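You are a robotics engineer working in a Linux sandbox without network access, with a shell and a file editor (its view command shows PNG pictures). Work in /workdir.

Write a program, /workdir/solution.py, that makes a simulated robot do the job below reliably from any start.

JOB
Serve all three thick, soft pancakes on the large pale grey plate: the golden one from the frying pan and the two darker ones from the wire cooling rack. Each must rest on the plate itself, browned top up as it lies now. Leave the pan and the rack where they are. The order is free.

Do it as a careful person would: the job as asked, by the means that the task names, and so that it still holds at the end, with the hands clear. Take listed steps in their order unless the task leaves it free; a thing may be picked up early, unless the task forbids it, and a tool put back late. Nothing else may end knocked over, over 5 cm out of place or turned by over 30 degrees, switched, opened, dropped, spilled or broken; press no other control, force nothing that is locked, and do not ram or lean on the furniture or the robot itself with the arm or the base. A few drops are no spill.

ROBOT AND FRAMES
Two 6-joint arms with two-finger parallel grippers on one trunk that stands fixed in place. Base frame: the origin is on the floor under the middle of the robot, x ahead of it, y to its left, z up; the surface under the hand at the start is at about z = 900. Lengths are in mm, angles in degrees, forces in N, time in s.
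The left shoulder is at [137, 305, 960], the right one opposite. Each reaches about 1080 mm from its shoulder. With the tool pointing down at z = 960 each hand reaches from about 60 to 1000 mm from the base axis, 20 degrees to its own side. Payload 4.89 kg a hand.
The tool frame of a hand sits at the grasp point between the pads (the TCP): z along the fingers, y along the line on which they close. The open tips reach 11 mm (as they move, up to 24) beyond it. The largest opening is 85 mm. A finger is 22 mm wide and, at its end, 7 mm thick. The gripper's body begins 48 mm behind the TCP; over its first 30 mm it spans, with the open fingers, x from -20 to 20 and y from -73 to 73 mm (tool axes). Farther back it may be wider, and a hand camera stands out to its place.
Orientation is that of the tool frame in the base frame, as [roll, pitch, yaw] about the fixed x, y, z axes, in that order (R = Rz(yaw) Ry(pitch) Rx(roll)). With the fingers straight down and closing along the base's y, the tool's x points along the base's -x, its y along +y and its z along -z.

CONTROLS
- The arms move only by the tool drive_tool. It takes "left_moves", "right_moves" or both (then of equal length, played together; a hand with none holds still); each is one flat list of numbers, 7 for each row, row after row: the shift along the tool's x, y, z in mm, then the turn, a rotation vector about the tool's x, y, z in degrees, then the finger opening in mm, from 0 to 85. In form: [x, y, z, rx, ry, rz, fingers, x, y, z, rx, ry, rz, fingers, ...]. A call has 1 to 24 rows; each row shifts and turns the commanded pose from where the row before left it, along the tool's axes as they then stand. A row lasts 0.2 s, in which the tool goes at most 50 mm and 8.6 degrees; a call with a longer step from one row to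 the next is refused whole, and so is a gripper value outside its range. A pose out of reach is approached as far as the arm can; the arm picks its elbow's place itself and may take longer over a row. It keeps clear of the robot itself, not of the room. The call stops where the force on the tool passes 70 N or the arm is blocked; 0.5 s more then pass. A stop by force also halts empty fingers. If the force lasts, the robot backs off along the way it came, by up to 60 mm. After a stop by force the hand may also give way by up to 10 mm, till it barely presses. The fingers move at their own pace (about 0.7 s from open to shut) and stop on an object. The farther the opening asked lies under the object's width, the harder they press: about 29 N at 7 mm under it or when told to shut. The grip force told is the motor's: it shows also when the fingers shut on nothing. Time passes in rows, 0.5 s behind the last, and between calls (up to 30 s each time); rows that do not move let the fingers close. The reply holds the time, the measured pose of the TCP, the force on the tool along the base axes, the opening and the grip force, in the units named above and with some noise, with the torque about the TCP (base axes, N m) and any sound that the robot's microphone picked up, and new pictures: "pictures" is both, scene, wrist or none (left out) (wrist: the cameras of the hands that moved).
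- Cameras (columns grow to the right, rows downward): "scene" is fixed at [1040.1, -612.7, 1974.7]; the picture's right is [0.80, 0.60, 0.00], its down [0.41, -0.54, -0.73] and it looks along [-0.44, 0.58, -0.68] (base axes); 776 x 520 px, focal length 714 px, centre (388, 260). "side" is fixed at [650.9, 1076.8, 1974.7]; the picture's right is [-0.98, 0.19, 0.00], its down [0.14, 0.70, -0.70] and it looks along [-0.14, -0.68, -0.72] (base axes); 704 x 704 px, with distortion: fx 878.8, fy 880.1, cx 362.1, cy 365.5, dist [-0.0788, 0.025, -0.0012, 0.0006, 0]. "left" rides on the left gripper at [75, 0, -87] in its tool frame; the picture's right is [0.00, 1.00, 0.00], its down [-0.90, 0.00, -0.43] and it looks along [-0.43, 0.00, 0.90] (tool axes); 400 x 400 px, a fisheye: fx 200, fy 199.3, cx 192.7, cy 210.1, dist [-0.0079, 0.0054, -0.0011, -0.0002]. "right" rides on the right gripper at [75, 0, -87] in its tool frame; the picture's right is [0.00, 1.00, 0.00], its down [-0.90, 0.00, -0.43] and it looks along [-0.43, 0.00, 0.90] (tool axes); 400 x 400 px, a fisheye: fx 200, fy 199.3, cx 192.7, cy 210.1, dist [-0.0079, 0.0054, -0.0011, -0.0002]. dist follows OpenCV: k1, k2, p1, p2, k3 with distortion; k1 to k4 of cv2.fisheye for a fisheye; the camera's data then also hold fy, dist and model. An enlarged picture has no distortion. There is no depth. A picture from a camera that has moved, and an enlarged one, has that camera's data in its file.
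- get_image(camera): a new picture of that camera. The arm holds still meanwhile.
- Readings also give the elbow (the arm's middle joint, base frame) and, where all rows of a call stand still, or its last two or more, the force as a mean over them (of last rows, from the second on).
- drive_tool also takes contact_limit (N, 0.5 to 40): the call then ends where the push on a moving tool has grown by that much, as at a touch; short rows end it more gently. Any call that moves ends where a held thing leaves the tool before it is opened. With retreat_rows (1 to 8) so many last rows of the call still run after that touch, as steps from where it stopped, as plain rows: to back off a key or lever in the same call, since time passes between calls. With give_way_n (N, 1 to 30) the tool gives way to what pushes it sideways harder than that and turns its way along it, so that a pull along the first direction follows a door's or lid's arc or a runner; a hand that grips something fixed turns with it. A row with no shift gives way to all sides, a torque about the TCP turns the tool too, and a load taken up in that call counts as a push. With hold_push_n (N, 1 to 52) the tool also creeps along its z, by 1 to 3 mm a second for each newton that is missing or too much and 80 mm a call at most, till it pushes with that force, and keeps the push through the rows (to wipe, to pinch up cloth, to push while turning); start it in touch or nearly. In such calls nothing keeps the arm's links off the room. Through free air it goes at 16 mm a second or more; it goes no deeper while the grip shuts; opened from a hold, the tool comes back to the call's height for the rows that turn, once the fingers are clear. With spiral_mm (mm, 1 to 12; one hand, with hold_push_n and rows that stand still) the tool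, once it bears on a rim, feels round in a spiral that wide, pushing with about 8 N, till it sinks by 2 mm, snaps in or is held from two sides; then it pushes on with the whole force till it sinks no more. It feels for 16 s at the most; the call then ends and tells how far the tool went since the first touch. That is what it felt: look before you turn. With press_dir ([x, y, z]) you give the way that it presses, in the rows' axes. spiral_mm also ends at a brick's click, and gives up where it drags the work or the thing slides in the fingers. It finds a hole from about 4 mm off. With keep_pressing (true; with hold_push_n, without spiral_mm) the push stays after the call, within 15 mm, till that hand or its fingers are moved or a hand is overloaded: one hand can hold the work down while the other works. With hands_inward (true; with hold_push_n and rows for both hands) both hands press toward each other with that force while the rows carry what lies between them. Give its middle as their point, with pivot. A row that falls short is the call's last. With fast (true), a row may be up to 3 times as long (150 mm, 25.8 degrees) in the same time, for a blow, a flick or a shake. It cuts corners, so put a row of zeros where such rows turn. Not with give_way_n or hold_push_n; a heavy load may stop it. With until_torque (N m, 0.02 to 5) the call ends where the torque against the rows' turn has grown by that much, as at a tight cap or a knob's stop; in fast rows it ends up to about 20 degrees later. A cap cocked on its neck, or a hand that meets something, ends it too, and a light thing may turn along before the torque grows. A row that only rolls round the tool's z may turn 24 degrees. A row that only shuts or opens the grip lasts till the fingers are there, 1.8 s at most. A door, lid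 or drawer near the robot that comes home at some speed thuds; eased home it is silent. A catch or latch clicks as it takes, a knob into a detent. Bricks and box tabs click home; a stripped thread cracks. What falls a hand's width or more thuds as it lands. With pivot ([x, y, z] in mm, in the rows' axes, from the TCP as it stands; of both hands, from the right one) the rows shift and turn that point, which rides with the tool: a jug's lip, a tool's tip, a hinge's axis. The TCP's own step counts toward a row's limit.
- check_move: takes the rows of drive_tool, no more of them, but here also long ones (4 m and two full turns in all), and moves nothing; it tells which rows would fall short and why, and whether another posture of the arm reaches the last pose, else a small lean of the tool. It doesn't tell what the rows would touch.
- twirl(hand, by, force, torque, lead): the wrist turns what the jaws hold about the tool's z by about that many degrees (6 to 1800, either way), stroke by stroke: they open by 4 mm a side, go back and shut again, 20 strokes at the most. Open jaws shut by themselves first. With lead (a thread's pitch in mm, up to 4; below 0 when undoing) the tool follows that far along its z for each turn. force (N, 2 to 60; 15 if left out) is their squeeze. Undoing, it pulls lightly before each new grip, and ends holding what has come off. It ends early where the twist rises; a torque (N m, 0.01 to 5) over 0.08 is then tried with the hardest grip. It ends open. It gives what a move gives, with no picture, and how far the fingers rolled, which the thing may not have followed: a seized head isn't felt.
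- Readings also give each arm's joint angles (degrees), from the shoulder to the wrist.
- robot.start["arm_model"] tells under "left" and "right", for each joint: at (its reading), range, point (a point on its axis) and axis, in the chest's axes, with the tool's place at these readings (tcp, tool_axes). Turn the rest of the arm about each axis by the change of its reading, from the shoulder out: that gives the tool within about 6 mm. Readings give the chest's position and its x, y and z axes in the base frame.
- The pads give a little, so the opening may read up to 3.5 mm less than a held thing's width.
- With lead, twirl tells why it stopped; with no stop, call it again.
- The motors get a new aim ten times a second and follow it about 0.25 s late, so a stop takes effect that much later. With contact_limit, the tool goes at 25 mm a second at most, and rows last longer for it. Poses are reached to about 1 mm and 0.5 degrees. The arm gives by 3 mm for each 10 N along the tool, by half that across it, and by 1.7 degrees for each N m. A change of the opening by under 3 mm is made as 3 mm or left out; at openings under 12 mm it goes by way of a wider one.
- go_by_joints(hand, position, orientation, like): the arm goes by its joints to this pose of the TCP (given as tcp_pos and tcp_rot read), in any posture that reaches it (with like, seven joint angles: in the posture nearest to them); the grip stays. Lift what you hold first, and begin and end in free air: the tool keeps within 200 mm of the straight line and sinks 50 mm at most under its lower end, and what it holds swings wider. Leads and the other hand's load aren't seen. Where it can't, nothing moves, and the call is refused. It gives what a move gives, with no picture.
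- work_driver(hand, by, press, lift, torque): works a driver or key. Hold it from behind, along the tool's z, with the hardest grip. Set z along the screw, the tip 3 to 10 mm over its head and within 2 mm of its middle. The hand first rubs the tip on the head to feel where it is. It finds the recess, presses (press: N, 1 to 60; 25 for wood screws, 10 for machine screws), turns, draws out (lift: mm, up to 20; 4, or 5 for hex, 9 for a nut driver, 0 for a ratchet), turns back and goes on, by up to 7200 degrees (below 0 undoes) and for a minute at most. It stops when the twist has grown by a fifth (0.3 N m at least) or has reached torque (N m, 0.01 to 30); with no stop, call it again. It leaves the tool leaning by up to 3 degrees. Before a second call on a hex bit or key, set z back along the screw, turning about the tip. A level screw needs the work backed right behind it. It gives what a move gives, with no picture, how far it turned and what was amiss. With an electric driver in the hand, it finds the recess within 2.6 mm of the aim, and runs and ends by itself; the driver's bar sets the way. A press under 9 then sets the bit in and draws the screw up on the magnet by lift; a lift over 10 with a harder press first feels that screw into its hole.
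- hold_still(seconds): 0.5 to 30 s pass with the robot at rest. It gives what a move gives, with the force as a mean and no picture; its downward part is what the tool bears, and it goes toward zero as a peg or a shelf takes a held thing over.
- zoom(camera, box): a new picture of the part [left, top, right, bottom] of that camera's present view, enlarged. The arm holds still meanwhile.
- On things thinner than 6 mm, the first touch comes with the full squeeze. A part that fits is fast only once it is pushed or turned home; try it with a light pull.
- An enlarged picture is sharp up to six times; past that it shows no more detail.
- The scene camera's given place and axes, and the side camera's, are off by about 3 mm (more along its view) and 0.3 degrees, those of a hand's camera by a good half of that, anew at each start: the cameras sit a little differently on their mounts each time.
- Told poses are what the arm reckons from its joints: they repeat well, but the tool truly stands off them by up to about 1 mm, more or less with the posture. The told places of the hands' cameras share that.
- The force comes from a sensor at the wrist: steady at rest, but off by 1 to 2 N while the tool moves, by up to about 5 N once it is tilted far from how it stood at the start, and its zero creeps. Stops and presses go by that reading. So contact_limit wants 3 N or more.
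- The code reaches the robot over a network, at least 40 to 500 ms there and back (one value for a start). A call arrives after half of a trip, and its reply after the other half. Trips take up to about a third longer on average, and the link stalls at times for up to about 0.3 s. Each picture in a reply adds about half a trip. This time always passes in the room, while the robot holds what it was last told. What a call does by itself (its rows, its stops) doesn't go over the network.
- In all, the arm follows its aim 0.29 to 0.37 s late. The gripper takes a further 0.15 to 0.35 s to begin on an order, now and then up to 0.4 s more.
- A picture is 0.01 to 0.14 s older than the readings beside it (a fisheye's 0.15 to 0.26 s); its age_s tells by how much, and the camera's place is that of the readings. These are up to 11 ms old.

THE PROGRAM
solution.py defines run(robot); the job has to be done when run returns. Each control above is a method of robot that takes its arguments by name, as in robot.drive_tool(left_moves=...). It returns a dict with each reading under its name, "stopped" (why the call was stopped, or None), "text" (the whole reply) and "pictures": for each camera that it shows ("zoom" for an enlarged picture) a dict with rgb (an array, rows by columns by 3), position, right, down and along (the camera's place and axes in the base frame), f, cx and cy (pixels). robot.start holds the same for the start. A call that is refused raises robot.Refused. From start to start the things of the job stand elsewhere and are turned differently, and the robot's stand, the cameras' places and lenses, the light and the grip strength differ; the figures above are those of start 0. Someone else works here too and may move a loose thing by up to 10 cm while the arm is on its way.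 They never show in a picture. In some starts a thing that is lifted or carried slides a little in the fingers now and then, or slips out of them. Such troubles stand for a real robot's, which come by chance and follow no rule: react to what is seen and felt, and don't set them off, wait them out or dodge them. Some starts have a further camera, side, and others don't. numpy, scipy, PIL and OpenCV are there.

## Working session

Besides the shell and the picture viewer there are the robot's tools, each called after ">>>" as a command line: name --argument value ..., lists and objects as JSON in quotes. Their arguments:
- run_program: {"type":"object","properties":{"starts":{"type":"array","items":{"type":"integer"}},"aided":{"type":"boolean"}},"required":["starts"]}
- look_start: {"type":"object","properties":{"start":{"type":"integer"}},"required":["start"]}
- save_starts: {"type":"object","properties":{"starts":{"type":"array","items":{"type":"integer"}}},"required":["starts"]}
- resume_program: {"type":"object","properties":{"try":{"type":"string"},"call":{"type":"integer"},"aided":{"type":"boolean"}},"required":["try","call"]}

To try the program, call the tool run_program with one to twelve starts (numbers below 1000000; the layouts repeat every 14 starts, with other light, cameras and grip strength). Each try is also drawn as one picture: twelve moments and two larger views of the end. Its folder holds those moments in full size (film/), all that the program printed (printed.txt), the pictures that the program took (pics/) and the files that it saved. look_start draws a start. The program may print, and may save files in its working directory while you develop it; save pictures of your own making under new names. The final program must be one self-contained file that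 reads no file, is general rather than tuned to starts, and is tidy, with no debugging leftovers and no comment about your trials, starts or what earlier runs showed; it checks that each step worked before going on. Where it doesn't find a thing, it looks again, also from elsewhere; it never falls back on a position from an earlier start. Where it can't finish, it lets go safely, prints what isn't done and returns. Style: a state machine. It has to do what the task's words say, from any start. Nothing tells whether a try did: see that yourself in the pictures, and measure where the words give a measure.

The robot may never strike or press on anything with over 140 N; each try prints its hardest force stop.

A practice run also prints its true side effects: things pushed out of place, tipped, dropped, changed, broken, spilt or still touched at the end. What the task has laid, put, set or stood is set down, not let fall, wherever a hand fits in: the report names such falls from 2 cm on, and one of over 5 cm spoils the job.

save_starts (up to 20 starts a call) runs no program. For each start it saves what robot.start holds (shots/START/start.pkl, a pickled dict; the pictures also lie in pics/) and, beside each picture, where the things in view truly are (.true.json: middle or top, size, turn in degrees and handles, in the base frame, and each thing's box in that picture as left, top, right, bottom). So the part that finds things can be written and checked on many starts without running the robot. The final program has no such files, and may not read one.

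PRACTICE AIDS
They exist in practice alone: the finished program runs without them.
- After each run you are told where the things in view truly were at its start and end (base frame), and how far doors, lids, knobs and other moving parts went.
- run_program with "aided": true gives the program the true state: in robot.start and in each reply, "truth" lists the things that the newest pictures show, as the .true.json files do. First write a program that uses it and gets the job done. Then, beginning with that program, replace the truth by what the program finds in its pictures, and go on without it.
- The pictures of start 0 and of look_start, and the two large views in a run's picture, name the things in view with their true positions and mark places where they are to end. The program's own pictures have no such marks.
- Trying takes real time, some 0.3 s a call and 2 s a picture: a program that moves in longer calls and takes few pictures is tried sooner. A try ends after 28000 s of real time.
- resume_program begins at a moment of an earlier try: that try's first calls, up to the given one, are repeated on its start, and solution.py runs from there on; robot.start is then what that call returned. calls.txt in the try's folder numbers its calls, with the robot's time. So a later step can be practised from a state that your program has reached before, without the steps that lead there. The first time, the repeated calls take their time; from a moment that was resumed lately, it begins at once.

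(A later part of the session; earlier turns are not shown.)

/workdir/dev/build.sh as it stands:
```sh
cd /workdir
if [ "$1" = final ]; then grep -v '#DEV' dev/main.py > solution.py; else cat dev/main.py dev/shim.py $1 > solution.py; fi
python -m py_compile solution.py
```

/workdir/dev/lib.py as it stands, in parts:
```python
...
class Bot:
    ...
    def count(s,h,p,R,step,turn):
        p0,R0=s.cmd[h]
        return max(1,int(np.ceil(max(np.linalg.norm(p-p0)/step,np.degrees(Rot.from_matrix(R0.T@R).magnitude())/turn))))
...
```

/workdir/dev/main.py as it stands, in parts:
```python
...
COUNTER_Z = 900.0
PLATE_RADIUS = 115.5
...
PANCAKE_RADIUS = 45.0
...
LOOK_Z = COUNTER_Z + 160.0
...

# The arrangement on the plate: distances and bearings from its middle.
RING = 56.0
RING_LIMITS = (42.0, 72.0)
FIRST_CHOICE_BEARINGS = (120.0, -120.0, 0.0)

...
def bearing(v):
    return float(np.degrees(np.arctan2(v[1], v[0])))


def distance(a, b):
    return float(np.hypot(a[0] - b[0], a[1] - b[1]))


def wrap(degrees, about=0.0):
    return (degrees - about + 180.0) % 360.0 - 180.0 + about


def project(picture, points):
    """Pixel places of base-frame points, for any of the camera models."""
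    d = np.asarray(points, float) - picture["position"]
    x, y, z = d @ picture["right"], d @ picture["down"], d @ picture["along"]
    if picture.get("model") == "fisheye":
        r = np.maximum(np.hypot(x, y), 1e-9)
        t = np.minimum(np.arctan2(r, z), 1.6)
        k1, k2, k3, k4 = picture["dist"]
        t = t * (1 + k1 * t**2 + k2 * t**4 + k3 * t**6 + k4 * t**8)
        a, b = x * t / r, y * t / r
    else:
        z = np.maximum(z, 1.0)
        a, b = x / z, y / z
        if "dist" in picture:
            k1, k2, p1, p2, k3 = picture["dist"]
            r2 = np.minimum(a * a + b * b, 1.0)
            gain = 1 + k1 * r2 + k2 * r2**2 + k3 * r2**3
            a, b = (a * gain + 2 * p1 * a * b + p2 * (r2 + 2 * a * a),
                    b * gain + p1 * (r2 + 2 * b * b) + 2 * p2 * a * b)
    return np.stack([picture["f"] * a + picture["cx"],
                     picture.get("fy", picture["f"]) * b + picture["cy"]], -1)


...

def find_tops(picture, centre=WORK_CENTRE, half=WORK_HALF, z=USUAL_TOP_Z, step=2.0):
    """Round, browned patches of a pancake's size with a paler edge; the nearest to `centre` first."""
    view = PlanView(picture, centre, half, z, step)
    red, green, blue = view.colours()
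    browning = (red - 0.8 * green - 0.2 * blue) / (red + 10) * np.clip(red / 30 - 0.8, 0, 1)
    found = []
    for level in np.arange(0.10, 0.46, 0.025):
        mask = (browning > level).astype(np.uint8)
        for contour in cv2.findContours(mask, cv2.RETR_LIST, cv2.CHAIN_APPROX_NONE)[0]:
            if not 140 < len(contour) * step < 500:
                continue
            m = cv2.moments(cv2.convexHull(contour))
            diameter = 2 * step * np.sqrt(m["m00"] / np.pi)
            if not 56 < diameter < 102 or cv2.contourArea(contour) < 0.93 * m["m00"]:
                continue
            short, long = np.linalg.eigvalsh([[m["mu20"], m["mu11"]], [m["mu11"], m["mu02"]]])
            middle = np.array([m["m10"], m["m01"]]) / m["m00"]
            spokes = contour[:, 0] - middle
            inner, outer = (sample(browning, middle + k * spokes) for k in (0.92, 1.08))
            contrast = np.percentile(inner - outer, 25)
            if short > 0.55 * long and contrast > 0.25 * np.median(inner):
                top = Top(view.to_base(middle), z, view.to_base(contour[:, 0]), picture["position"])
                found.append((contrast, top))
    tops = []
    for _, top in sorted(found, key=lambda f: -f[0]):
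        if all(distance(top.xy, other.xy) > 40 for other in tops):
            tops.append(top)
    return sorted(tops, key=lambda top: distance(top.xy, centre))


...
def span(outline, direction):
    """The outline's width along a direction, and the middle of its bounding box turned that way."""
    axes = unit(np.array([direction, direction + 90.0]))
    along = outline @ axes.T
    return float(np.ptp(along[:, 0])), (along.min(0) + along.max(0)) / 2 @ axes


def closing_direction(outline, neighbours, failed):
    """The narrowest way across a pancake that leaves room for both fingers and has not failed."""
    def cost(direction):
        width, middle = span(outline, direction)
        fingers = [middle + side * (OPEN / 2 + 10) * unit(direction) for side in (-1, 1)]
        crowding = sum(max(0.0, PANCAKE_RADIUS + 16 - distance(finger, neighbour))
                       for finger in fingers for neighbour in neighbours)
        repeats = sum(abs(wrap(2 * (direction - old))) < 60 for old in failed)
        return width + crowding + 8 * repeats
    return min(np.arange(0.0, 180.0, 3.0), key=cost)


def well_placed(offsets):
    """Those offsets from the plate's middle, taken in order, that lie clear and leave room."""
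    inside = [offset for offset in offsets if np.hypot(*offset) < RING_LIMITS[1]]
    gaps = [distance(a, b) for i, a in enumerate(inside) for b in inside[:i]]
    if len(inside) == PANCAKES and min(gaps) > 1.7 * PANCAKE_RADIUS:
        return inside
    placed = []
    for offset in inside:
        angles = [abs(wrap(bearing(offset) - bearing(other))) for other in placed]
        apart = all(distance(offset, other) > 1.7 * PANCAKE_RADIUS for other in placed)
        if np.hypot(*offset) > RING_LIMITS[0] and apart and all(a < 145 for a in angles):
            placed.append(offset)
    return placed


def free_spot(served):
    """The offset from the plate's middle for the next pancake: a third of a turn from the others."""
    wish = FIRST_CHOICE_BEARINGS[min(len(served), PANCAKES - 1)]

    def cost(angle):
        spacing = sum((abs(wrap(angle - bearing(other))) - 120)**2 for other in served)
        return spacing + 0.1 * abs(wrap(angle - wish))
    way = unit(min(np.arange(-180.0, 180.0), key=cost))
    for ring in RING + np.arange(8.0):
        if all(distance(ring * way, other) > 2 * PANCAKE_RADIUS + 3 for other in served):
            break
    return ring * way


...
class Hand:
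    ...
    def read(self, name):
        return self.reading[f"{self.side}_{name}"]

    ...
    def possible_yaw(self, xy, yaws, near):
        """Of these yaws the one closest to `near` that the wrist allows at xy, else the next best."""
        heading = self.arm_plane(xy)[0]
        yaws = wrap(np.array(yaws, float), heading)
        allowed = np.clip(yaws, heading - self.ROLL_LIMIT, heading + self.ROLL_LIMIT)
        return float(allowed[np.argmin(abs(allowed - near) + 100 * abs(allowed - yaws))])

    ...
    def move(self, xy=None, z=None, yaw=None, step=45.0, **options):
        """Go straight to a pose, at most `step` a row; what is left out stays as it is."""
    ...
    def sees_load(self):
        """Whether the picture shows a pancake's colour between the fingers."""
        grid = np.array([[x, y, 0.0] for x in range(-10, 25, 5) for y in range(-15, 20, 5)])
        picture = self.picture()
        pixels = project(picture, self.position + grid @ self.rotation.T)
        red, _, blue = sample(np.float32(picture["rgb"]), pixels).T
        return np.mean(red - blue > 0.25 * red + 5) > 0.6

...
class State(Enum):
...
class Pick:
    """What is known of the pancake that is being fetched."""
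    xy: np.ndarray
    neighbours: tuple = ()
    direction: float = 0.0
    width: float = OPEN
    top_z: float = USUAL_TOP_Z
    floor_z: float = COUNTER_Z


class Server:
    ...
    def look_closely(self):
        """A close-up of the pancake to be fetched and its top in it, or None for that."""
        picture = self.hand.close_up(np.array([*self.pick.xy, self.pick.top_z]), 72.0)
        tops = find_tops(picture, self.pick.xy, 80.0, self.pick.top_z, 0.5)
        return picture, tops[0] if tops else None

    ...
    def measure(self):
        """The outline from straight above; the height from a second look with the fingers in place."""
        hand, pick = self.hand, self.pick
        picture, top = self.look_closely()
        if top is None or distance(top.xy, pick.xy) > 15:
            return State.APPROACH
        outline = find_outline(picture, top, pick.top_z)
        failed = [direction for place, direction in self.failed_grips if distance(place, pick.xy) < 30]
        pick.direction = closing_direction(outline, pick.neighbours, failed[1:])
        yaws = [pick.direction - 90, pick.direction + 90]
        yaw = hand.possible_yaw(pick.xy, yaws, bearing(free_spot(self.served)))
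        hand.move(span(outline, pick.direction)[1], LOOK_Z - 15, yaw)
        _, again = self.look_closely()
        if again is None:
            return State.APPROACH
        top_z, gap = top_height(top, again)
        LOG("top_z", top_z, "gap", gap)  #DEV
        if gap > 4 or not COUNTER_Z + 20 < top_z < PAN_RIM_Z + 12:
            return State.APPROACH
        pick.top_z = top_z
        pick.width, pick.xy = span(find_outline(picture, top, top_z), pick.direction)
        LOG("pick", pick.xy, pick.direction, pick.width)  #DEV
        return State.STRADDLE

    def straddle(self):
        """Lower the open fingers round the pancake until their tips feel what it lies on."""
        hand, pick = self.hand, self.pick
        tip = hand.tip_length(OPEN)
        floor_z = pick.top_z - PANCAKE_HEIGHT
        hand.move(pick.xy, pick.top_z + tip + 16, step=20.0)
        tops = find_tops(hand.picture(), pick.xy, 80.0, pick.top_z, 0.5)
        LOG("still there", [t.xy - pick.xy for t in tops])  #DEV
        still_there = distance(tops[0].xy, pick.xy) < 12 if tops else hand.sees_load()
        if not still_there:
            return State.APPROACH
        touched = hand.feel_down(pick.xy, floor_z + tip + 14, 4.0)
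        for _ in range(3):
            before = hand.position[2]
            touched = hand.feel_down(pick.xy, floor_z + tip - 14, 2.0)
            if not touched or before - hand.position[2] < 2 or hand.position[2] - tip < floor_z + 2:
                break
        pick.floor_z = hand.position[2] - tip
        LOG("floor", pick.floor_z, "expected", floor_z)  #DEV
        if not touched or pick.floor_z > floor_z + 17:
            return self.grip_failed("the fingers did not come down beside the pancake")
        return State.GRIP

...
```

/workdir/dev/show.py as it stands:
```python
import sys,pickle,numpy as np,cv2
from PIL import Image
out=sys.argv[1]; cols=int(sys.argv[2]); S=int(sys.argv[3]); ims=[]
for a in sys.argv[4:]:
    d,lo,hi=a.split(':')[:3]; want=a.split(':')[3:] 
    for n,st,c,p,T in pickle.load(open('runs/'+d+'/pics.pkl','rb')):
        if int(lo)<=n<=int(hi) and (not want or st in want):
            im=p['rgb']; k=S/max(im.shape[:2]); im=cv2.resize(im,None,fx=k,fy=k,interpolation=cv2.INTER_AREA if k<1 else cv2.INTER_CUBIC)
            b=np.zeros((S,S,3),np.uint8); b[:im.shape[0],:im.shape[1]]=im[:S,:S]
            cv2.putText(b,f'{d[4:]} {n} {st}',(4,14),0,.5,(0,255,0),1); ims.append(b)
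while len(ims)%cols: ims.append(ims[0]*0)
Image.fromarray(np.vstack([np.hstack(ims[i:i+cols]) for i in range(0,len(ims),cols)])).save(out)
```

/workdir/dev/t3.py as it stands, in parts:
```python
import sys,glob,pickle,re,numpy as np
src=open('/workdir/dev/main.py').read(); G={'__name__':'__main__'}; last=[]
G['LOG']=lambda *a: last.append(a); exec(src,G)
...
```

>>> run_program --starts '[9,10,11,12,13,14]' --aided true

```text
start 9: the program ran to its end; ended at 265 s after 225 calls; force stops 0; side effects: none; picture: runs/014_start9/film.png
truly, at the start (base frame, mm): large dark pancake middle [531.0, 41.0, 931.0]; serving plate middle [544.0, 462.0, 912.0], turned -142.0 degrees; golden pancake middle [899.0, 459.0, 960.0]; small dark pancake middle [530.0, -81.0, 929.0]; cooling rack middle [530.0, -20.0, 908.0], turned 0.0 degrees; oven temperature dial middle [387.0, 415.0, 806.0], turned to 0.0 degrees (shut 0.0, open 260.0); butter pat middle [733.0, -231.0, 932.0]; butter dish middle [735.0, -245.0, 928.0], turned -90.0 degrees; top kitchen unit drawer middle [647.0, 8.0, 778.0], slid to 0.0 (shut 0.0, open 475.0); bamboo board middle [812.0, -60.0, 909.0], turned -90.0 degrees; butter pat middle [738.0, -260.0, 932.0]; fork middle [800.0, -102.0, 929.0], turned -2.0 degrees; front right knob middle [727.0, 465.0, 916.0], turned to 0.0 degrees (shut 0.0, open 160.0); back right knob middle [727.0, 545.0, 916.0], turned to 0.0 degrees (shut 0.0, open 160.0)
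truly, at the end (base frame, mm): large dark pancake middle [519.0, 512.0, 924.0]; serving plate middle [544.0, 462.0, 912.0], turned -142.0 degrees; golden pancake middle [697.0, 437.0, 932.0]; small dark pancake middle [512.0, 416.0, 921.0]; front right knob middle [727.0, 465.0, 916.0], turned to -0.0 degrees (shut 0.0, open 160.0); back right knob middle [727.0, 545.0, 916.0], turned to 0.0 degrees (shut 0.0, open 160.0); back left knob middle [727.0, 625.0, 916.0], turned to 0.0 degrees (shut 0.0, open 160.0); frying pan middle [992.0, 443.0, 977.0], turned -4.0 degrees; front left knob middle [727.0, 705.0, 916.0], turned to 0.0 degrees (shut 0.0, open 160.0); right pan support middle [982.0, 447.0, 921.0], turned -90.0 degrees; small burner cap middle [875.0, 718.0, 923.0], turned -90.0 degrees
truly, parts that move: oven temperature dial turns from 0 (shut) to 260 (open) degrees: 0 at the start, 0 to 0 on the way, 0 at the end; top kitchen unit drawer slides from 0 (shut) to 475 (open) mm: 0 at the start, 0 to 0 on the way, 0 at the end; front right knob turns from 0 (shut) to 160 (open) degrees: 0 at the start, 0 to 0 on the way, -0 at the end; back right knob turns from 0 (shut) to 160 (open) degrees: 0 at the start, 0 to 0 on the way, 0 at the end; back left knob turns from 0 (shut) to 160 (open) degrees: 0 at the start, 0 to 0 on the way, 0 at the end; front left knob turns from 0 (shut) to 160 (open) degrees: 0 at the start, 0 to 0 on the way, 0 at the end; oven mode dial turns from 0 (shut) to 270 (open) degrees: 0 at the start, 0 to 0 on the way, 0 at the end; oven door turns from 0 (shut) to 88 (open) degrees: -0 at the start, -0 to -0 on the way, -0 at the end
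The pancake has left the fingers; looking for it.
Not done: 1 of 3 pancakes not seen lying on the plate.

start 10: the program ran to its end; ended at 272 s after 152 calls; force stops 0; side effects: none; picture: runs/014_start10/film.png
truly, at the start (base frame, mm): large dark pancake middle [431.0, 41.0, 931.0]; serving plate middle [441.0, 390.0, 912.0], turned 24.0 degrees; golden pancake middle [799.0, 459.0, 960.0]; small dark pancake middle [430.0, -81.0, 929.0]; cooling rack middle [430.0, -20.0, 908.0], turned 0.0 degrees; front right knob middle [627.0, 465.0, 916.0], turned to 0.0 degrees (shut 0.0, open 160.0); back right knob middle [627.0, 545.0, 916.0], turned to 0.0 degrees (shut 0.0, open 160.0); back left knob middle [627.0, 625.0, 916.0], turned to 0.0 degrees (shut 0.0, open 160.0); front left knob middle [627.0, 705.0, 916.0], turned to 0.0 degrees (shut 0.0, open 160.0)
truly, at the end (base frame, mm): large dark pancake middle [414.0, 437.0, 924.0]; serving plate middle [441.0, 390.0, 912.0], turned 24.0 degrees; golden pancake middle [498.0, 386.0, 924.0]; small dark pancake middle [412.0, 341.0, 921.0]; front right knob middle [627.0, 465.0, 916.0], turned to 0.0 degrees (shut 0.0, open 160.0); back right knob middle [627.0, 545.0, 916.0], turned to 0.0 degrees (shut 0.0, open 160.0); back left knob middle [627.0, 625.0, 916.0], turned to 0.0 degrees (shut 0.0, open 160.0); frying pan middle [893.0, 443.0, 977.0], turned -4.0 degrees; front left knob middle [627.0, 705.0, 916.0], turned to 0.0 degrees (shut 0.0, open 160.0); oven temperature dial middle [287.0, 415.0, 806.0], turned to 0.0 degrees (shut 0.0, open 260.0); right pan support middle [882.0, 447.0, 921.0], turned -90.0 degrees
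truly, parts that move: front right knob turns from 0 (shut) to 160 (open) degrees: 0 at the start, 0 to 0 on the way, 0 at the end; back right knob turns from 0 (shut) to 160 (open) degrees: 0 at the start, 0 to 0 on the way, 0 at the end; back left knob turns from 0 (shut) to 160 (open) degrees: 0 at the start, 0 to 0 on the way, 0 at the end; front left knob turns from 0 (shut) to 160 (open) degrees: 0 at the start, 0 to 0 on the way, 0 at the end; oven temperature dial turns from 0 (shut) to 260 (open) degrees: 0 at the start, 0 to 0 on the way, 0 at the end; top kitchen unit drawer slides from 0 (shut) to 475 (open) mm: 0 at the start, 0 to 0 on the way, 0 at the end; oven mode dial turns from 0 (shut) to 270 (open) degrees: 0 at the start, 0 to 0 on the way, 0 at the end; oven door turns from 0 (shut) to 88 (open) degrees: -0 at the start, -0 to -0 on the way, -0 at the end
CARRY was interrupted: injected slip
The pancake has left the fingers; looking for it.
Trying again: the fingers did not come down beside the pancake.
Trying again: the fingers did not come down beside the pancake.
Trying again: the fingers did not come down beside the pancake.
All three pancakes lie side by side on the plate.

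start 11: the program ran to its end; ended at 134 s after 82 calls; force stops 0; side effects: none; picture: runs/014_start11/film.png
truly, at the start (base frame, mm): large dark pancake middle [531.0, 41.0, 931.0]; serving plate middle [522.0, 365.0, 912.0], turned 63.0 degrees; golden pancake middle [899.0, 459.0, 960.0]; small dark pancake middle [530.0, -81.0, 929.0]; cooling rack middle [530.0, -20.0, 908.0], turned 0.0 degrees; oven temperature dial middle [387.0, 415.0, 806.0], turned to 0.0 degrees (shut 0.0, open 260.0)
truly, at the end (base frame, mm): large dark pancake middle [499.0, 316.0, 924.0]; serving plate middle [522.0, 365.0, 912.0], turned 63.0 degrees; golden pancake middle [493.0, 415.0, 925.0]; small dark pancake middle [575.0, 372.0, 921.0]; front right knob middle [727.0, 465.0, 916.0], turned to 0.0 degrees (shut 0.0, open 160.0); back right knob middle [727.0, 545.0, 916.0], turned to 0.0 degrees (shut 0.0, open 160.0); back left knob middle [727.0, 625.0, 916.0], turned to 0.0 degrees (shut 0.0, open 160.0); oven temperature dial middle [387.0, 415.0, 806.0], turned to 0.0 degrees (shut 0.0, open 260.0); frying pan middle [992.0, 443.0, 977.0], turned -4.0 degrees; front left knob middle [727.0, 705.0, 916.0], turned to 0.0 degrees (shut 0.0, open 160.0)
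truly, parts that move: oven temperature dial turns from 0 (shut) to 260 (open) degrees: 0 at the start, 0 to 0 on the way, 0 at the end; top kitchen unit drawer slides from 0 (shut) to 475 (open) mm: 0 at the start, 0 to 0 on the way, 0 at the end; front right knob turns from 0 (shut) to 160 (open) degrees: 0 at the start, 0 to 0 on the way, 0 at the end; back right knob turns from 0 (shut) to 160 (open) degrees: 0 at the start, 0 to 0 on the way, 0 at the end; back left knob turns from 0 (shut) to 160 (open) degrees: 0 at the start, 0 to 0 on the way, 0 at the end; front left knob turns from 0 (shut) to 160 (open) degrees: 0 at the start, 0 to 0 on the way, 0 at the end; dial turns from 0 (shut) to 355 (open) degrees: 0 at the start, 0 to 0 on the way, 0 at the end; oven mode dial turns from 0 (shut) to 270 (open) degrees: 0 at the start, 0 to 0 on the way, 0 at the end
All three pancakes lie side by side on the plate.

start 12: the program ran to its end; ended at 154 s after 86 calls; force stops 0; side effects: none; picture: runs/014_start12/film.png
truly, at the start (base frame, mm): large dark pancake middle [431.0, 41.0, 931.0]; serving plate middle [498.0, 366.0, 912.0], turned 82.0 degrees; golden pancake middle [799.0, 459.0, 960.0]; small dark pancake middle [430.0, -81.0, 929.0]; cooling rack middle [430.0, -20.0, 908.0], turned 0.0 degrees; front right knob middle [627.0, 465.0, 916.0], turned to 0.0 degrees (shut 0.0, open 160.0); butter pat middle [633.0, -231.0, 932.0]; back right knob middle [627.0, 545.0, 916.0], turned to 0.0 degrees (shut 0.0, open 160.0)
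truly, at the end (base frame, mm): large dark pancake middle [471.0, 410.0, 923.0]; serving plate middle [498.0, 366.0, 912.0], turned 82.0 degrees; golden pancake middle [552.0, 367.0, 924.0]; small dark pancake middle [469.0, 316.0, 921.0]; front right knob middle [627.0, 465.0, 916.0], turned to 0.0 degrees (shut 0.0, open 160.0); back right knob middle [627.0, 545.0, 916.0], turned to 0.0 degrees (shut 0.0, open 160.0); frying pan middle [892.0, 443.0, 977.0], turned -4.0 degrees; back left knob middle [627.0, 625.0, 916.0], turned to 0.0 degrees (shut 0.0, open 160.0); right pan support middle [882.0, 447.0, 921.0], turned -90.0 degrees; front left knob middle [627.0, 705.0, 916.0], turned to 0.0 degrees (shut 0.0, open 160.0); oven temperature dial middle [287.0, 415.0, 806.0], turned to 0.0 degrees (shut 0.0, open 260.0)
truly, parts that move: front right knob turns from 0 (shut) to 160 (open) degrees: 0 at the start, 0 to 0 on the way, 0 at the end; back right knob turns from 0 (shut) to 160 (open) degrees: 0 at the start, 0 to 0 on the way, 0 at the end; back left knob turns from 0 (shut) to 160 (open) degrees: 0 at the start, 0 to 0 on the way, 0 at the end; front left knob turns from 0 (shut) to 160 (open) degrees: 0 at the start, 0 to 0 on the way, 0 at the end; oven temperature dial turns from 0 (shut) to 260 (open) degrees: 0 at the start, 0 to 0 on the way, 0 at the end; top kitchen unit drawer slides from 0 (shut) to 475 (open) mm: 0 at the start, 0 to 0 on the way, 0 at the end; oven mode dial turns from 0 (shut) to 270 (open) degrees: 0 at the start, 0 to 0 on the way, 0 at the end
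All three pancakes lie side by side on the plate.

start 13: the program ran to its end; ended at 130 s after 80 calls; force stops 0; side effects: none; picture: runs/014_start13/film.png
truly, at the start (base frame, mm): large dark pancake middle [431.0, 91.0, 931.0]; serving plate middle [444.0, 510.0, 912.0], turned 98.0 degrees; golden pancake middle [799.0, 509.0, 960.0]; small dark pancake middle [430.0, -31.0, 929.0]; cooling rack middle [430.0, 30.0, 908.0], turned 0.0 degrees; butter pat middle [633.0, -181.0, 932.0]; butter dish middle [635.0, -195.0, 928.0], turned -90.0 degrees; butter pat middle [638.0, -210.0, 932.0]; bamboo board middle [712.0, -10.0, 909.0], turned -90.0 degrees; fork middle [700.0, -52.0, 929.0], turned -2.0 degrees; front right knob middle [627.0, 515.0, 916.0], turned to 0.0 degrees (shut 0.0, open 160.0); spoon middle [700.0, -95.0, 927.0], turned 1.0 degrees; top kitchen unit drawer middle [547.0, 58.0, 778.0], slid to 0.0 (shut 0.0, open 475.0)
truly, at the end (base frame, mm): large dark pancake middle [417.0, 557.0, 924.0]; serving plate middle [444.0, 510.0, 912.0], turned 98.0 degrees; golden pancake middle [486.0, 529.0, 934.0]; small dark pancake middle [413.0, 462.0, 921.0]; front right knob middle [627.0, 515.0, 916.0], turned to 0.0 degrees (shut 0.0, open 160.0); back right knob middle [627.0, 595.0, 916.0], turned to 0.0 degrees (shut 0.0, open 160.0); back left knob middle [627.0, 675.0, 916.0], turned to 0.0 degrees (shut 0.0, open 160.0); front left knob middle [627.0, 755.0, 916.0], turned to 0.0 degrees (shut 0.0, open 160.0); frying pan middle [892.0, 493.0, 977.0], turned -4.0 degrees; oven temperature dial middle [287.0, 465.0, 806.0], turned to 0.0 degrees (shut 0.0, open 260.0); small burner cap middle [775.0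, 768.0, 923.0], turned -90.0 degrees; right pan support middle [882.0, 497.0, 921.0], turned -90.0 degrees
truly, parts that move: front right knob turns from 0 (shut) to 160 (open) degrees: 0 at the start, 0 to 0 on the way, 0 at the end; top kitchen unit drawer slides from 0 (shut) to 475 (open) mm: 0 at the start, 0 to 0 on the way, 0 at the end; back right knob turns from 0 (shut) to 160 (open) degrees: 0 at the start, 0 to 0 on the way, 0 at the end; back left knob turns from 0 (shut) to 160 (open) degrees: 0 at the start, 0 to 0 on the way, 0 at the end; front left knob turns from 0 (shut) to 160 (open) degrees: 0 at the start, 0 to 0 on the way, 0 at the end; oven temperature dial turns from 0 (shut) to 260 (open) degrees: 0 at the start, 0 to 0 on the way, 0 at the end; oven mode dial turns from 0 (shut) to 270 (open) degrees: 0 at the start, 0 to 0 on the way, 0 at the end; second kitchen unit drawer slides from 0 (shut) to 475 (open) mm: 0 at the start, 0 to 0 on the way, 0 at the end
All three pancakes lie side by side on the plate.

start 14: the program ran to its end; ended at 285 s after 172 calls; force stops 0; side effects: none; picture: runs/014_start14/film.png
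truly, at the start (base frame, mm): large dark pancake middle [431.0, -9.0, 931.0]; serving plate middle [428.0, 381.0, 912.0], turned 102.0 degrees; golden pancake middle [799.0, 409.0, 960.0]; small dark pancake middle [430.0, -131.0, 929.0]; back left knob middle [627.0, 575.0, 916.0], turned to 0.0 degrees (shut 0.0, open 160.0); back right knob middle [627.0, 495.0, 916.0], turned to 0.0 degrees (shut 0.0, open 160.0); front left knob middle [627.0, 655.0, 916.0], turned to 0.0 degrees (shut 0.0, open 160.0); front right knob middle [627.0, 415.0, 916.0], turned to 0.0 degrees (shut 0.0, open 160.0); small burner cap middle [775.0, 668.0, 923.0], turned -90.0 degrees; cooling rack middle [430.0, -70.0, 908.0], turned 0.0 degrees; frying pan middle [892.0, 393.0, 977.0], turned -4.0 degrees
truly, at the end (base frame, mm): large dark pancake middle [410.0, 446.0, 927.0]; serving plate middle [431.0, 377.0, 912.0], turned 101.0 degrees; golden pancake middle [477.0, 351.0, 924.0]; small dark pancake middle [377.0, 371.0, 926.0]; front right knob middle [627.0, 415.0, 916.0], turned to 0.0 degrees (shut 0.0, open 160.0); back right knob middle [627.0, 495.0, 916.0], turned to 0.0 degrees (shut 0.0, open 160.0); back left knob middle [627.0, 575.0, 916.0], turned to 0.0 degrees (shut 0.0, open 160.0); oven temperature dial middle [287.0, 365.0, 806.0], turned to 0.0 degrees (shut 0.0, open 260.0); frying pan middle [892.0, 393.0, 977.0], turned -4.0 degrees; front left knob middle [627.0, 655.0, 916.0], turned to 0.0 degrees (shut 0.0, open 160.0)
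truly, parts that move: back left knob turns from 0 (shut) to 160 (open) degrees: 0 at the start, 0 to 0 on the way, 0 at the end; back right knob turns from 0 (shut) to 160 (open) degrees: 0 at the start, 0 to 0 on the way, 0 at the end; front left knob turns from 0 (shut) to 160 (open) degrees: 0 at the start, 0 to 0 on the way, 0 at the end; front right knob turns from 0 (shut) to 160 (open) degrees: 0 at the start, 0 to 0 on the way, 0 at the end; oven temperature dial turns from 0 (shut) to 260 (open) degrees: 0 at the start, 0 to 0 on the way, 0 at the end; top kitchen unit drawer slides from 0 (shut) to 475 (open) mm: 0 at the start, 0 to 0 on the way, 0 at the end; second kitchen unit drawer slides from 0 (shut) to 475 (open) mm: 0 at the start, 0 to 0 on the way, 0 at the end; oven mode dial turns from 0 (shut) to 270 (open) degrees: 0 at the start, 0 to 0 on the way, 0 at the end
GRIP was interrupted: stopped in row 5 (left hand): the held thing left the tool; the commanded pose is now the measured one
The pancake has left the fingers; looking for it.
GRIP was interrupted: stopped in row 5 (left hand): the held thing left the tool; the commanded pose is now the measured one
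The pancake has left the fingers; looking for it.
Trying again: the pancake did not come up.
The pancake has left the fingers; looking for it.
All three pancakes lie side by side on the plate.
```

```bash
cd /workdir && python dev/summ.py runs/014_*; grep -h "still there" runs/014_*/log.txt | tr '\n' ' ' | sed 's/still there//g; s/array//g'
```

```text
014_start10 MPcAKmsgyaDPcAmsgyaDPcAmsgy<RECOVER>PcAmsAKmsAKmsAKmsgyaDPF | arcs 213/113.2 207/113.5 132/113.1 | gfmin 0.0 | dfloor 3.8 8.1 2.2 37.5 38.8 32.6 3.1 | pick 45.0/88.6 39.0/78.9 0.0/84.8 15.0/81.0 15.0/81.3 45.0/85.6 90.0/88.2 | l[1,1,-9] s[-1,0,-14] g[2,-2,-8] | s[441, 390] f[892, 443] c[430, -20] f[893, 443]
014_start11 M<FIND_PLATE><SEARCH>Pc<SEARCH>cAKmsgyaDPc<SEARCH>cAmsgyaDPcAmsgyaDPF | arcs 204/116.5 213/116.6 171/114.5 | gfmin 1.0 | dfloor -2.2 -2.4 4.1 | pick 174.0/84.8 45.0/87.9 39.0/78.9 | g[1,3,-7] l[1,0,-9] s[1,-1,-14] |
014_start12 MPcAKmsgyaDPcAmsgyaDPcAmsgyaDPF | arcs 210/112.2 198/112.3 144/112.7 | gfmin 0.5 | dfloor 4.4 9.5 5.0 | pick 51.0/88.7 42.0/79.2 0.0/85.2 | l[-1,-2,-9] s[-1,0,-14] g[-2,2,-8] |
014_start13 MPcAKmsgyaDPcAmsgyaDPcAmsgyaDPF | arcs 237/111.9 216/113.0 165/112.5 | gfmin 0.4 | dfloor 4.3 10.1 5.9 | pick 45.0/88.6 39.0/79.4 0.0/85.8 | l[2,1,-9] s[-1,0,-13] g[-3,1,-6] |
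014_start14 MPcAKmsgyaDPcAmsg<RECOVER>PcAmsg<RECOVER>PcAmsgAKmsgya<RECOVER>PcAmsgyaDPcAmsgyaDPF | arcs 213/112.1 198/112.8 180/112.7 | gfmin 0.0 | dfloor 3.7 7.5 14.0 14.3 13.8 10.0 4.8 | pick 48.0/87.9 156.0/91.0 165.0/87.4 174.0/84.4 177.0/83.8 18.0/79.4 0.0/84.8 | l[7,16,-36] s[-1,-1,-14] g[0,2,-7] | s[428, 381] f[892, 393] c[430, -70] s[429, 380] s[431, 379] s[431, 378] s[431, 377] c[431, -70]
014_start9 MPcAKmsgyaDPcAmsgyaDPcAmsgya<RECOVER>Pc<SEARCH>Pc<SEARCH>Pc<SEARCH>Pc<SEARCH>PcAmsAmsAmsAmsAmsAmsAmsAmsAmsAmsAmsAmsAmsAF | arcs 225/113.8 213/114.2 | gfmin 0.0 | dfloor 1.2 6.1 2.8 | pick 45.0/88.7 39.0/79.3 0.0/85.8 36.0/73.0 33.0/71.3 36.0/70.3 33.0/71.6 39.0/70.3 33.0/73.1 39.0/73.0 39.0/69.4 39.0/70.7 33.0/71.8 36.0/71.1 39.0/70.1 33.0/72.1 | l[1,-1,-8] s[-2,-2,-13] g[-35,-22,-119] l[-81,53,-52] |
 [([-0.5,  1.7])]  [([-0.2, -0.7])]  [([-0.1,  5.9])]  [([-0.3,  3.4])]  [([-0.4,  3.4])]  [([-3.9,  4.4])]  [([-2.2,  0.8])]  [([1.7, 4.2])]  [([-1. ,  0.8])]  [([-0.5, -0.5])]  [([-0.4, -0.1])]  [([-0.7, -0.5])]  [([-0.3,  4.4])]  [([-0.8,  1.4])]  [([-0.4, -0.6])]  [([0.1, 4.2])]  [([-0.2,  1. ])]  [([-0.6, -1.3])]  [([-1.1, -2.3])]  [([-0.5, -2.8])]  [([-1.2, -3. ])]  [([0.4, 1.3])]  [([-0.2,  4.6])]  [([-0.2,  0.5])]  [([ 0. , -0.5])]  [([0.2, 4.6])]  []  []  []  []  []  []  []  []  []  []  []  []  [] 
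```

```bash
cd /workdir && grep -E "offsets" runs/014_start13/log.txt runs/014_start14/log.txt | sed 's/array//g'; sed -n '/FAULT/,/== FINISH/p' runs/014_start13/log.txt | cut -c1-150; sed -n '/FAULT/,$p' runs/014_start9/log.txt | grep -E "^(top_z|pick|sight)|zoom" | head -16; python dev/show.py /tmp/m.png 4 350 014_start13:78:80 014_start14:30:38 014_start14:168:172 014_start9:118:127
```

```text
runs/014_start13/log.txt:offsets [] served 0
runs/014_start13/log.txt:aim offsets []
runs/014_start13/log.txt:offsets [([-26.8,  45.7])] served 1
runs/014_start13/log.txt:aim offsets [([-25.6,  45.6])]
runs/014_start13/log.txt:offsets [([-27.2,  45.9]), ([-29. , -43.8])] served 2
runs/014_start13/log.txt:aim offsets [([-29.3, -43.8]), ([-27. ,  44.9])]
runs/014_start13/log.txt:offsets [([-29.4, -44.1]), ([-28.8,  46. ]), ([45.6, 15.1])] served 3
runs/014_start14/log.txt:offsets [] served 0
runs/014_start14/log.txt:aim offsets []
runs/014_start14/log.txt:offsets [([-39.5,  70. ])] served 0
runs/014_start14/log.txt:offsets [([-38. ,  64.3])] served 0
runs/014_start14/log.txt:offsets [([-33.1,  64.2])] served 0
runs/014_start14/log.txt:offsets [([-19.7,  66.8])] served 1
runs/014_start14/log.txt:aim offsets [([-20.9,  67.9])]
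runs/014_start14/log.txt:offsets [([-20.2,  66.8]), ([-52.9,  -7.2])] served 2
runs/014_start14/log.txt:aim offsets [([-52.6,  -7.1]), ([-20.8,  67.1])]
runs/014_start14/log.txt:offsets [([-52.9,  -7.5]), ([-20.2,  66.8]), ([ 39.9, -26.3])] served 3
FAULT ('spot', 2, (-15, 22))
  74 t120.3 [482.7, 530.9, 975.5] q6 -33.4 Fz -0.7 w 64.7 gf 1.0  golde[480, 532, 969, 989] 
  75 t123.0 [483.2, 530.7, 930.9] q6 -33.5 Fz 0.7 w 65.3 gf 1.8  large[416, 557, 923, 945] golde[483, 533, 932, 963] 
  76 t124.5 [483.3, 530.7, 930.8] q6 -33.5 Fz 0.7 w 85.2 gf 0.1  large[417, 557, 923, 945] golde[485, 530, 934, 965] 
  77 t127.3 [483.1, 530.6, 1060.1] q6 -33.5 Fz 0.0 w 85.2 gf 0.1  large[417, 557, 924, 945] golde[486, 529, 934, 966] 
== CHECK_PLATE
  78 t128.2 [518.7, 508.8, 1060.3] q6 -28.7 Fz 0.2 w 85.2 gf 0.0  
  79 get_image left 
plate [444.5 508.2] 294 113.7
offsets [array([-29.4, -44.1]), array([-28.8,  46. ]), array([45.6, 15.1])] served 3
== FINISH
sightings [array([687. , 438.9])]
  111 zoom left 
  113 zoom left 
top_z 940.7 gap 0.2
pick [691.6 432.3] 36.0 73.0
  120 zoom left 
  122 zoom left 
top_z 941.3 gap 0.3
pick [690.4 432.9] 33.0 71.3
  129 zoom left 
  131 zoom left 
top_z 941.8 gap 0.1
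pick [690.7 432. ] 36.0 70.3
  138 zoom left 
  140 zoom left 
top_z 941.5 gap 0.1
```

View /tmp/m.png

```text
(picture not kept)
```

```bash
cd /workdir && cat > dev/t4.py <<'E'
import sys,glob,pickle,re,numpy as np,cv2
src=open('/workdir/dev/main.py').read(); G={'__name__':'__main__'}; last=[]
G['LOG']=lambda *a: last.append(a); exec(src,G)
for d in sys.argv[1:]:
    l=[l for l in open(d+'/log.txt') if l.startswith('offsets')][-1]
    P=[np.array(x.split(),float) for x in re.findall(r'array\(\[([^\]]*)\]',l.replace(',',' '))]
    o=[]; prev=None
    for n,st,c,p,T in pickle.load(open(d+'/pics.pkl','rb')):
        if st=='MEASURE' and prev!='MEASURE':
            name=min((k for k in T if 'pancake' in k),key=lambda k:G['distance'](T[k],p['position']))
            tops=G['find_tops'](p,p['position'][:2],80.,T[name][3],0.5)
            if tops:
                (cx,cy),(a,b),ang=cv2.fitEllipse(np.float32(tops[0].edge)); o.append(f'{name[0]}{a/b:.2f}/{b:.0f}@{(ang+90)%180:.0f}')
        prev=st
    print(d[5:],'r',[round(np.hypot(*p)) for p in P],'gaps',[round(np.hypot(*(a-b))) for i,a in enumerate(P) for b in P[:i]],*o[:7])
E
python dev/t4.py runs/011_* runs/013_* runs/014_*
```

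```text
011_start1 r [50, 53, 50] gaps [89, 86, 89] l0.94/82@154 s0.94/73@129 g0.91/77@36
011_start10 r [54, 52, 57] gaps [91, 98, 92] l0.94/82@155 s0.94/73@133 g0.91/76@35
011_start11 r [53, 56, 48] gaps [93, 90, 88] l0.94/83@154 s0.94/75@130 g0.90/79@36
011_start12 r [53, 51, 49] gaps [90, 89, 86] l0.94/81@154 s0.94/73@130 g0.91/76@36
011_start13 r [52, 53, 48] gaps [90, 86, 90] l0.94/81@156 s0.94/73@130 g0.90/76@37
011_start14 r [49, 55, 51] gaps [89, 88, 91] l0.94/81@153 s0.94/72@131 g0.91/76@36
011_start2 r [54, 57, 52] gaps [95, 95, 91] l0.94/82@157 s0.94/73@130 g0.91/76@34
011_start5 r [51, 55, 49] gaps [92, 88, 89] l0.94/82@153 s0.94/74@131 g0.90/78@35
011_start6 r [54, 51, 52] gaps [90, 91, 90] l0.94/82@154 s0.94/73@132 g0.91/76@35
011_start7 r [51, 55, 49] gaps [90, 88, 89] l0.94/81@153 s0.94/73@130 g0.90/77@37
011_start8 r [55, 52, 56] gaps [93, 91, 97] l0.94/83@153 s0.94/75@131 g0.90/79@35
011_start9 r [51, 55, 49] gaps [91, 90, 87] l0.95/82@153 s0.94/73@130 g0.91/77@36
013_start1 r [50, 54, 50] gaps [89, 87, 92] l0.94/82@154 l0.93/83@146 s0.94/73@129 g0.91/77@36
013_start2 r [54, 57, 51] gaps [94, 94, 92] l0.94/82@157 s0.94/73@130 g0.91/76@34 g0.91/75@16
013_start5 r [49, 54, 50] gaps [89, 88, 89] l0.94/82@153 s0.94/73@132 s0.97/65@174 g0.90/78@36
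013_start6 r [52, 53, 50] gaps [90, 89, 88] l0.94/82@155 l0.93/83@132 s0.94/72@131 g0.91/76@35
013_start7 r [56, 52, 49] gaps [93, 92, 88] l0.95/81@153 s0.94/73@130 g0.91/76@36
013_start8 r [55, 51, 48] gaps [91, 88, 87] l0.94/83@153 l0.95/84@154 s0.94/75@131 s0.94/75@131 g0.91/79@35 g0.91/79@35
014_start10 r [53, 53, 49] gaps [91, 90, 87] l0.94/82@155 s0.94/73@132 g0.91/76@35 g0.92/76@67 g0.92/76@64 g0.92/76@64 g0.92/76@64
014_start11 r [59, 53, 50] gaps [97, 92, 92] g0.90/79@35 l0.94/83@153 s0.94/75@130
014_start12 r [53, 50, 50] gaps [90, 88, 87] l0.94/81@154 s0.94/72@131 g0.91/76@36
014_start13 r [53, 54, 48] gaps [90, 96, 81] l0.94/81@156 s0.94/72@130 g0.90/76@36
014_start14 r [53, 70, 48] gaps [81, 95, 111] l0.94/81@153 l0.99/71@30 l0.97/72@48 l0.97/72@60 l0.99/72@59 s0.94/73@129 g0.91/76@36
014_start9 r [55, 52, 144] gaps [91, 183, 172] l0.95/81@153 s0.94/73@130 g0.91/77@36 g0.78/66@106 g0.78/66@104 g0.78/66@105 g0.78/67@102
```

```bash
cd /workdir && sed -n '/FAULT/,$p' runs/014_start10/log.txt | cut -c1-130 | grep -v -E "get_image|zoom" | sed -n '18,42p'; python dev/show.py /tmp/m.png 4 330 014_start10:85:145:MEASURE:STRADDLE
```

```text
  83 t148.6 [603.7, 304.6, 1060.5] q6 -92.1 Fz 0.1 w 85.3 gf 0.0  
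  85 t150.4 [599.6, 322.5, 1060.5] q6 -94.0 Fz 0.2 w 85.3 gf 0.0  
== MEASURE
  88 t153.7 [598.8, 396.3, 1044.5] q6 -87.0 Fz 0.1 w 85.3 gf 0.1  
top_z 936.0 gap 0.1
pick [598.8 395.9] 15.0 81.0
== STRADDLE
  90 t156.8 [599.0, 396.0, 963.2] q6 -86.9 Fz 0.7 w 85.3 gf 0.0  
still there [array([-0.3,  3.4])]
  92 t159.4 [598.8, 396.3, 951.2] q6 -86.7 Fz 1.0 w 85.3 gf 0.1  stopped in row 5 (left hand): the force on the tool changed by as
  93 t160.8 [598.6, 396.0, 951.5] q6 -86.8 Fz 1.4 w 85.3 gf 0.7  stopped in row 3 (left hand): the force on the tool changed by as
floor 940.5 expected 903.0
  94 t162.0 [598.4, 395.6, 952.1] q6 -87.0 Fz 1.4 w 85.3 gf 0.0  
  95 t165.0 [598.5, 396.1, 1059.5] q6 -86.9 Fz -0.1 w 85.3 gf 0.1  
== APPROACH
  96 t166.8 [600.3, 321.1, 1060.4] q6 -93.6 Fz -0.1 w 85.3 gf 0.0  
== CALIBRATE
  99 t173.8 [596.9, 467.8, 1059.7] q6 62.7 Fz 0.3 w 85.3 gf 0.1  
  100 t175.2 [596.9, 473.7, 1059.9] q6 69.6 Fz -0.6 w 85.3 gf 0.1  
eye error [-1.5  0.6  0. ]
== MEASURE
  103 t182.3 [598.4, 396.3, 1044.7] q6 -87.0 Fz -0.1 w 85.3 gf 0.1  
top_z 935.2 gap 0.1
pick [598.7 395.6] 15.0 81.3
== STRADDLE
```

View /tmp/m.png

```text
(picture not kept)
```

```bash
cd /workdir && python - <<'E'
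p='dev/main.py'; s=open(p).read()
def rep(a,b):
    global s
    assert s.count(a)>=1,a
    s=s.replace(a,b)
rep('''RING = 56.0
RING_LIMITS = (42.0, 72.0)
''','''RING = 58.0
RING_LIMITS = (44.0, 68.0)
LEAST_SPACING = 85.0
''')
rep("1.7 * PANCAKE_RADIUS","LEAST_SPACING")
rep('''def closing_direction(outline, neighbours, failed):
    """The narrowest way across a pancake that leaves room for both fingers and has not failed."""
''','''def closing_direction(outline, neighbours, plate, failed):
    """The narrowest way across a pancake with room and level ground for both fingers."""
''')
rep('''        repeats = sum(abs(wrap(2 * (direction - old))) < 60 for old in failed)
        return width + crowding + 8 * repeats
''','''        at_rim = abs(distance(middle, plate) - PLATE_RADIUS) < 70
        across_rim = at_rim * abs(distance(fingers[0], plate) - distance(fingers[1], plate))
        repeats = sum(abs(wrap(2 * (direction - old))) < 50 for old in failed)
        return width + crowding + 0.3 * across_rim + 12 * repeats
''')
rep("closing_direction(outline, pick.neighbours, failed[1:])","closing_direction(outline, pick.neighbours, self.plate, failed)")
rep('''    for ring in RING + np.arange(8.0):
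        if all(distance(ring * way, other) > 2 * PANCAKE_RADIUS + 3 for other in served):''','''    for ring in RING + np.arange(6.0):
        if all(distance(ring * way, other) > LEAST_SPACING + 10 for other in served):''')
rep('''        yaws = [pick.direction - 90, pick.direction + 90]
        yaw = hand.possible_yaw(pick.xy, yaws, bearing(free_spot(self.served)))
        hand.move(span(outline, pick.direction)[1], LOOK_Z - 15, yaw)
        _, again = self.look_closely()
        if again is None:
            return State.APPROACH
''','''        yaws = [pick.direction - 90, pick.direction + 90]
        for _ in range(2):
            yaw = hand.possible_yaw(pick.xy, yaws, bearing(free_spot(self.served)))
            hand.move(span(outline, pick.direction)[1], LOOK_Z - 15, yaw)
            _, again = self.look_closely()
            if again is not None:
                break
            yaws = [yaw + 180]
        else:
            return State.APPROACH
''')
rep('''        still_there = distance(tops[0].xy, pick.xy) < 12 if tops else hand.sees_load()
        if not still_there:
            return State.APPROACH
''','''        still_there = bool(tops) and distance(tops[0].xy, pick.xy) < 12
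        measured_twice = pick.doubted_at is not None and distance(pick.doubted_at, pick.xy) < 6
        if not (still_there or measured_twice):
            pick.doubted_at = pick.xy
            return State.APPROACH
''')
rep('''    floor_z: float = COUNTER_Z
''','''    floor_z: float = COUNTER_Z
    doubted_at: np.ndarray = None
''')
open(p,'w').write(s)
E
python dev/mkfault.py "{9:[('drop',2,.55)],10:[('drop',2,.7)],11:[('drop',2,.35)],12:[('drop',0,.12),('drop',1,.62)],13:[('spot',2,(-15,22))],14:[('spot',0,(-14,24)),('spot',1,(-15,35))]}" && sh dev/build.sh /tmp/fault.py
```

```text
(no output)
```

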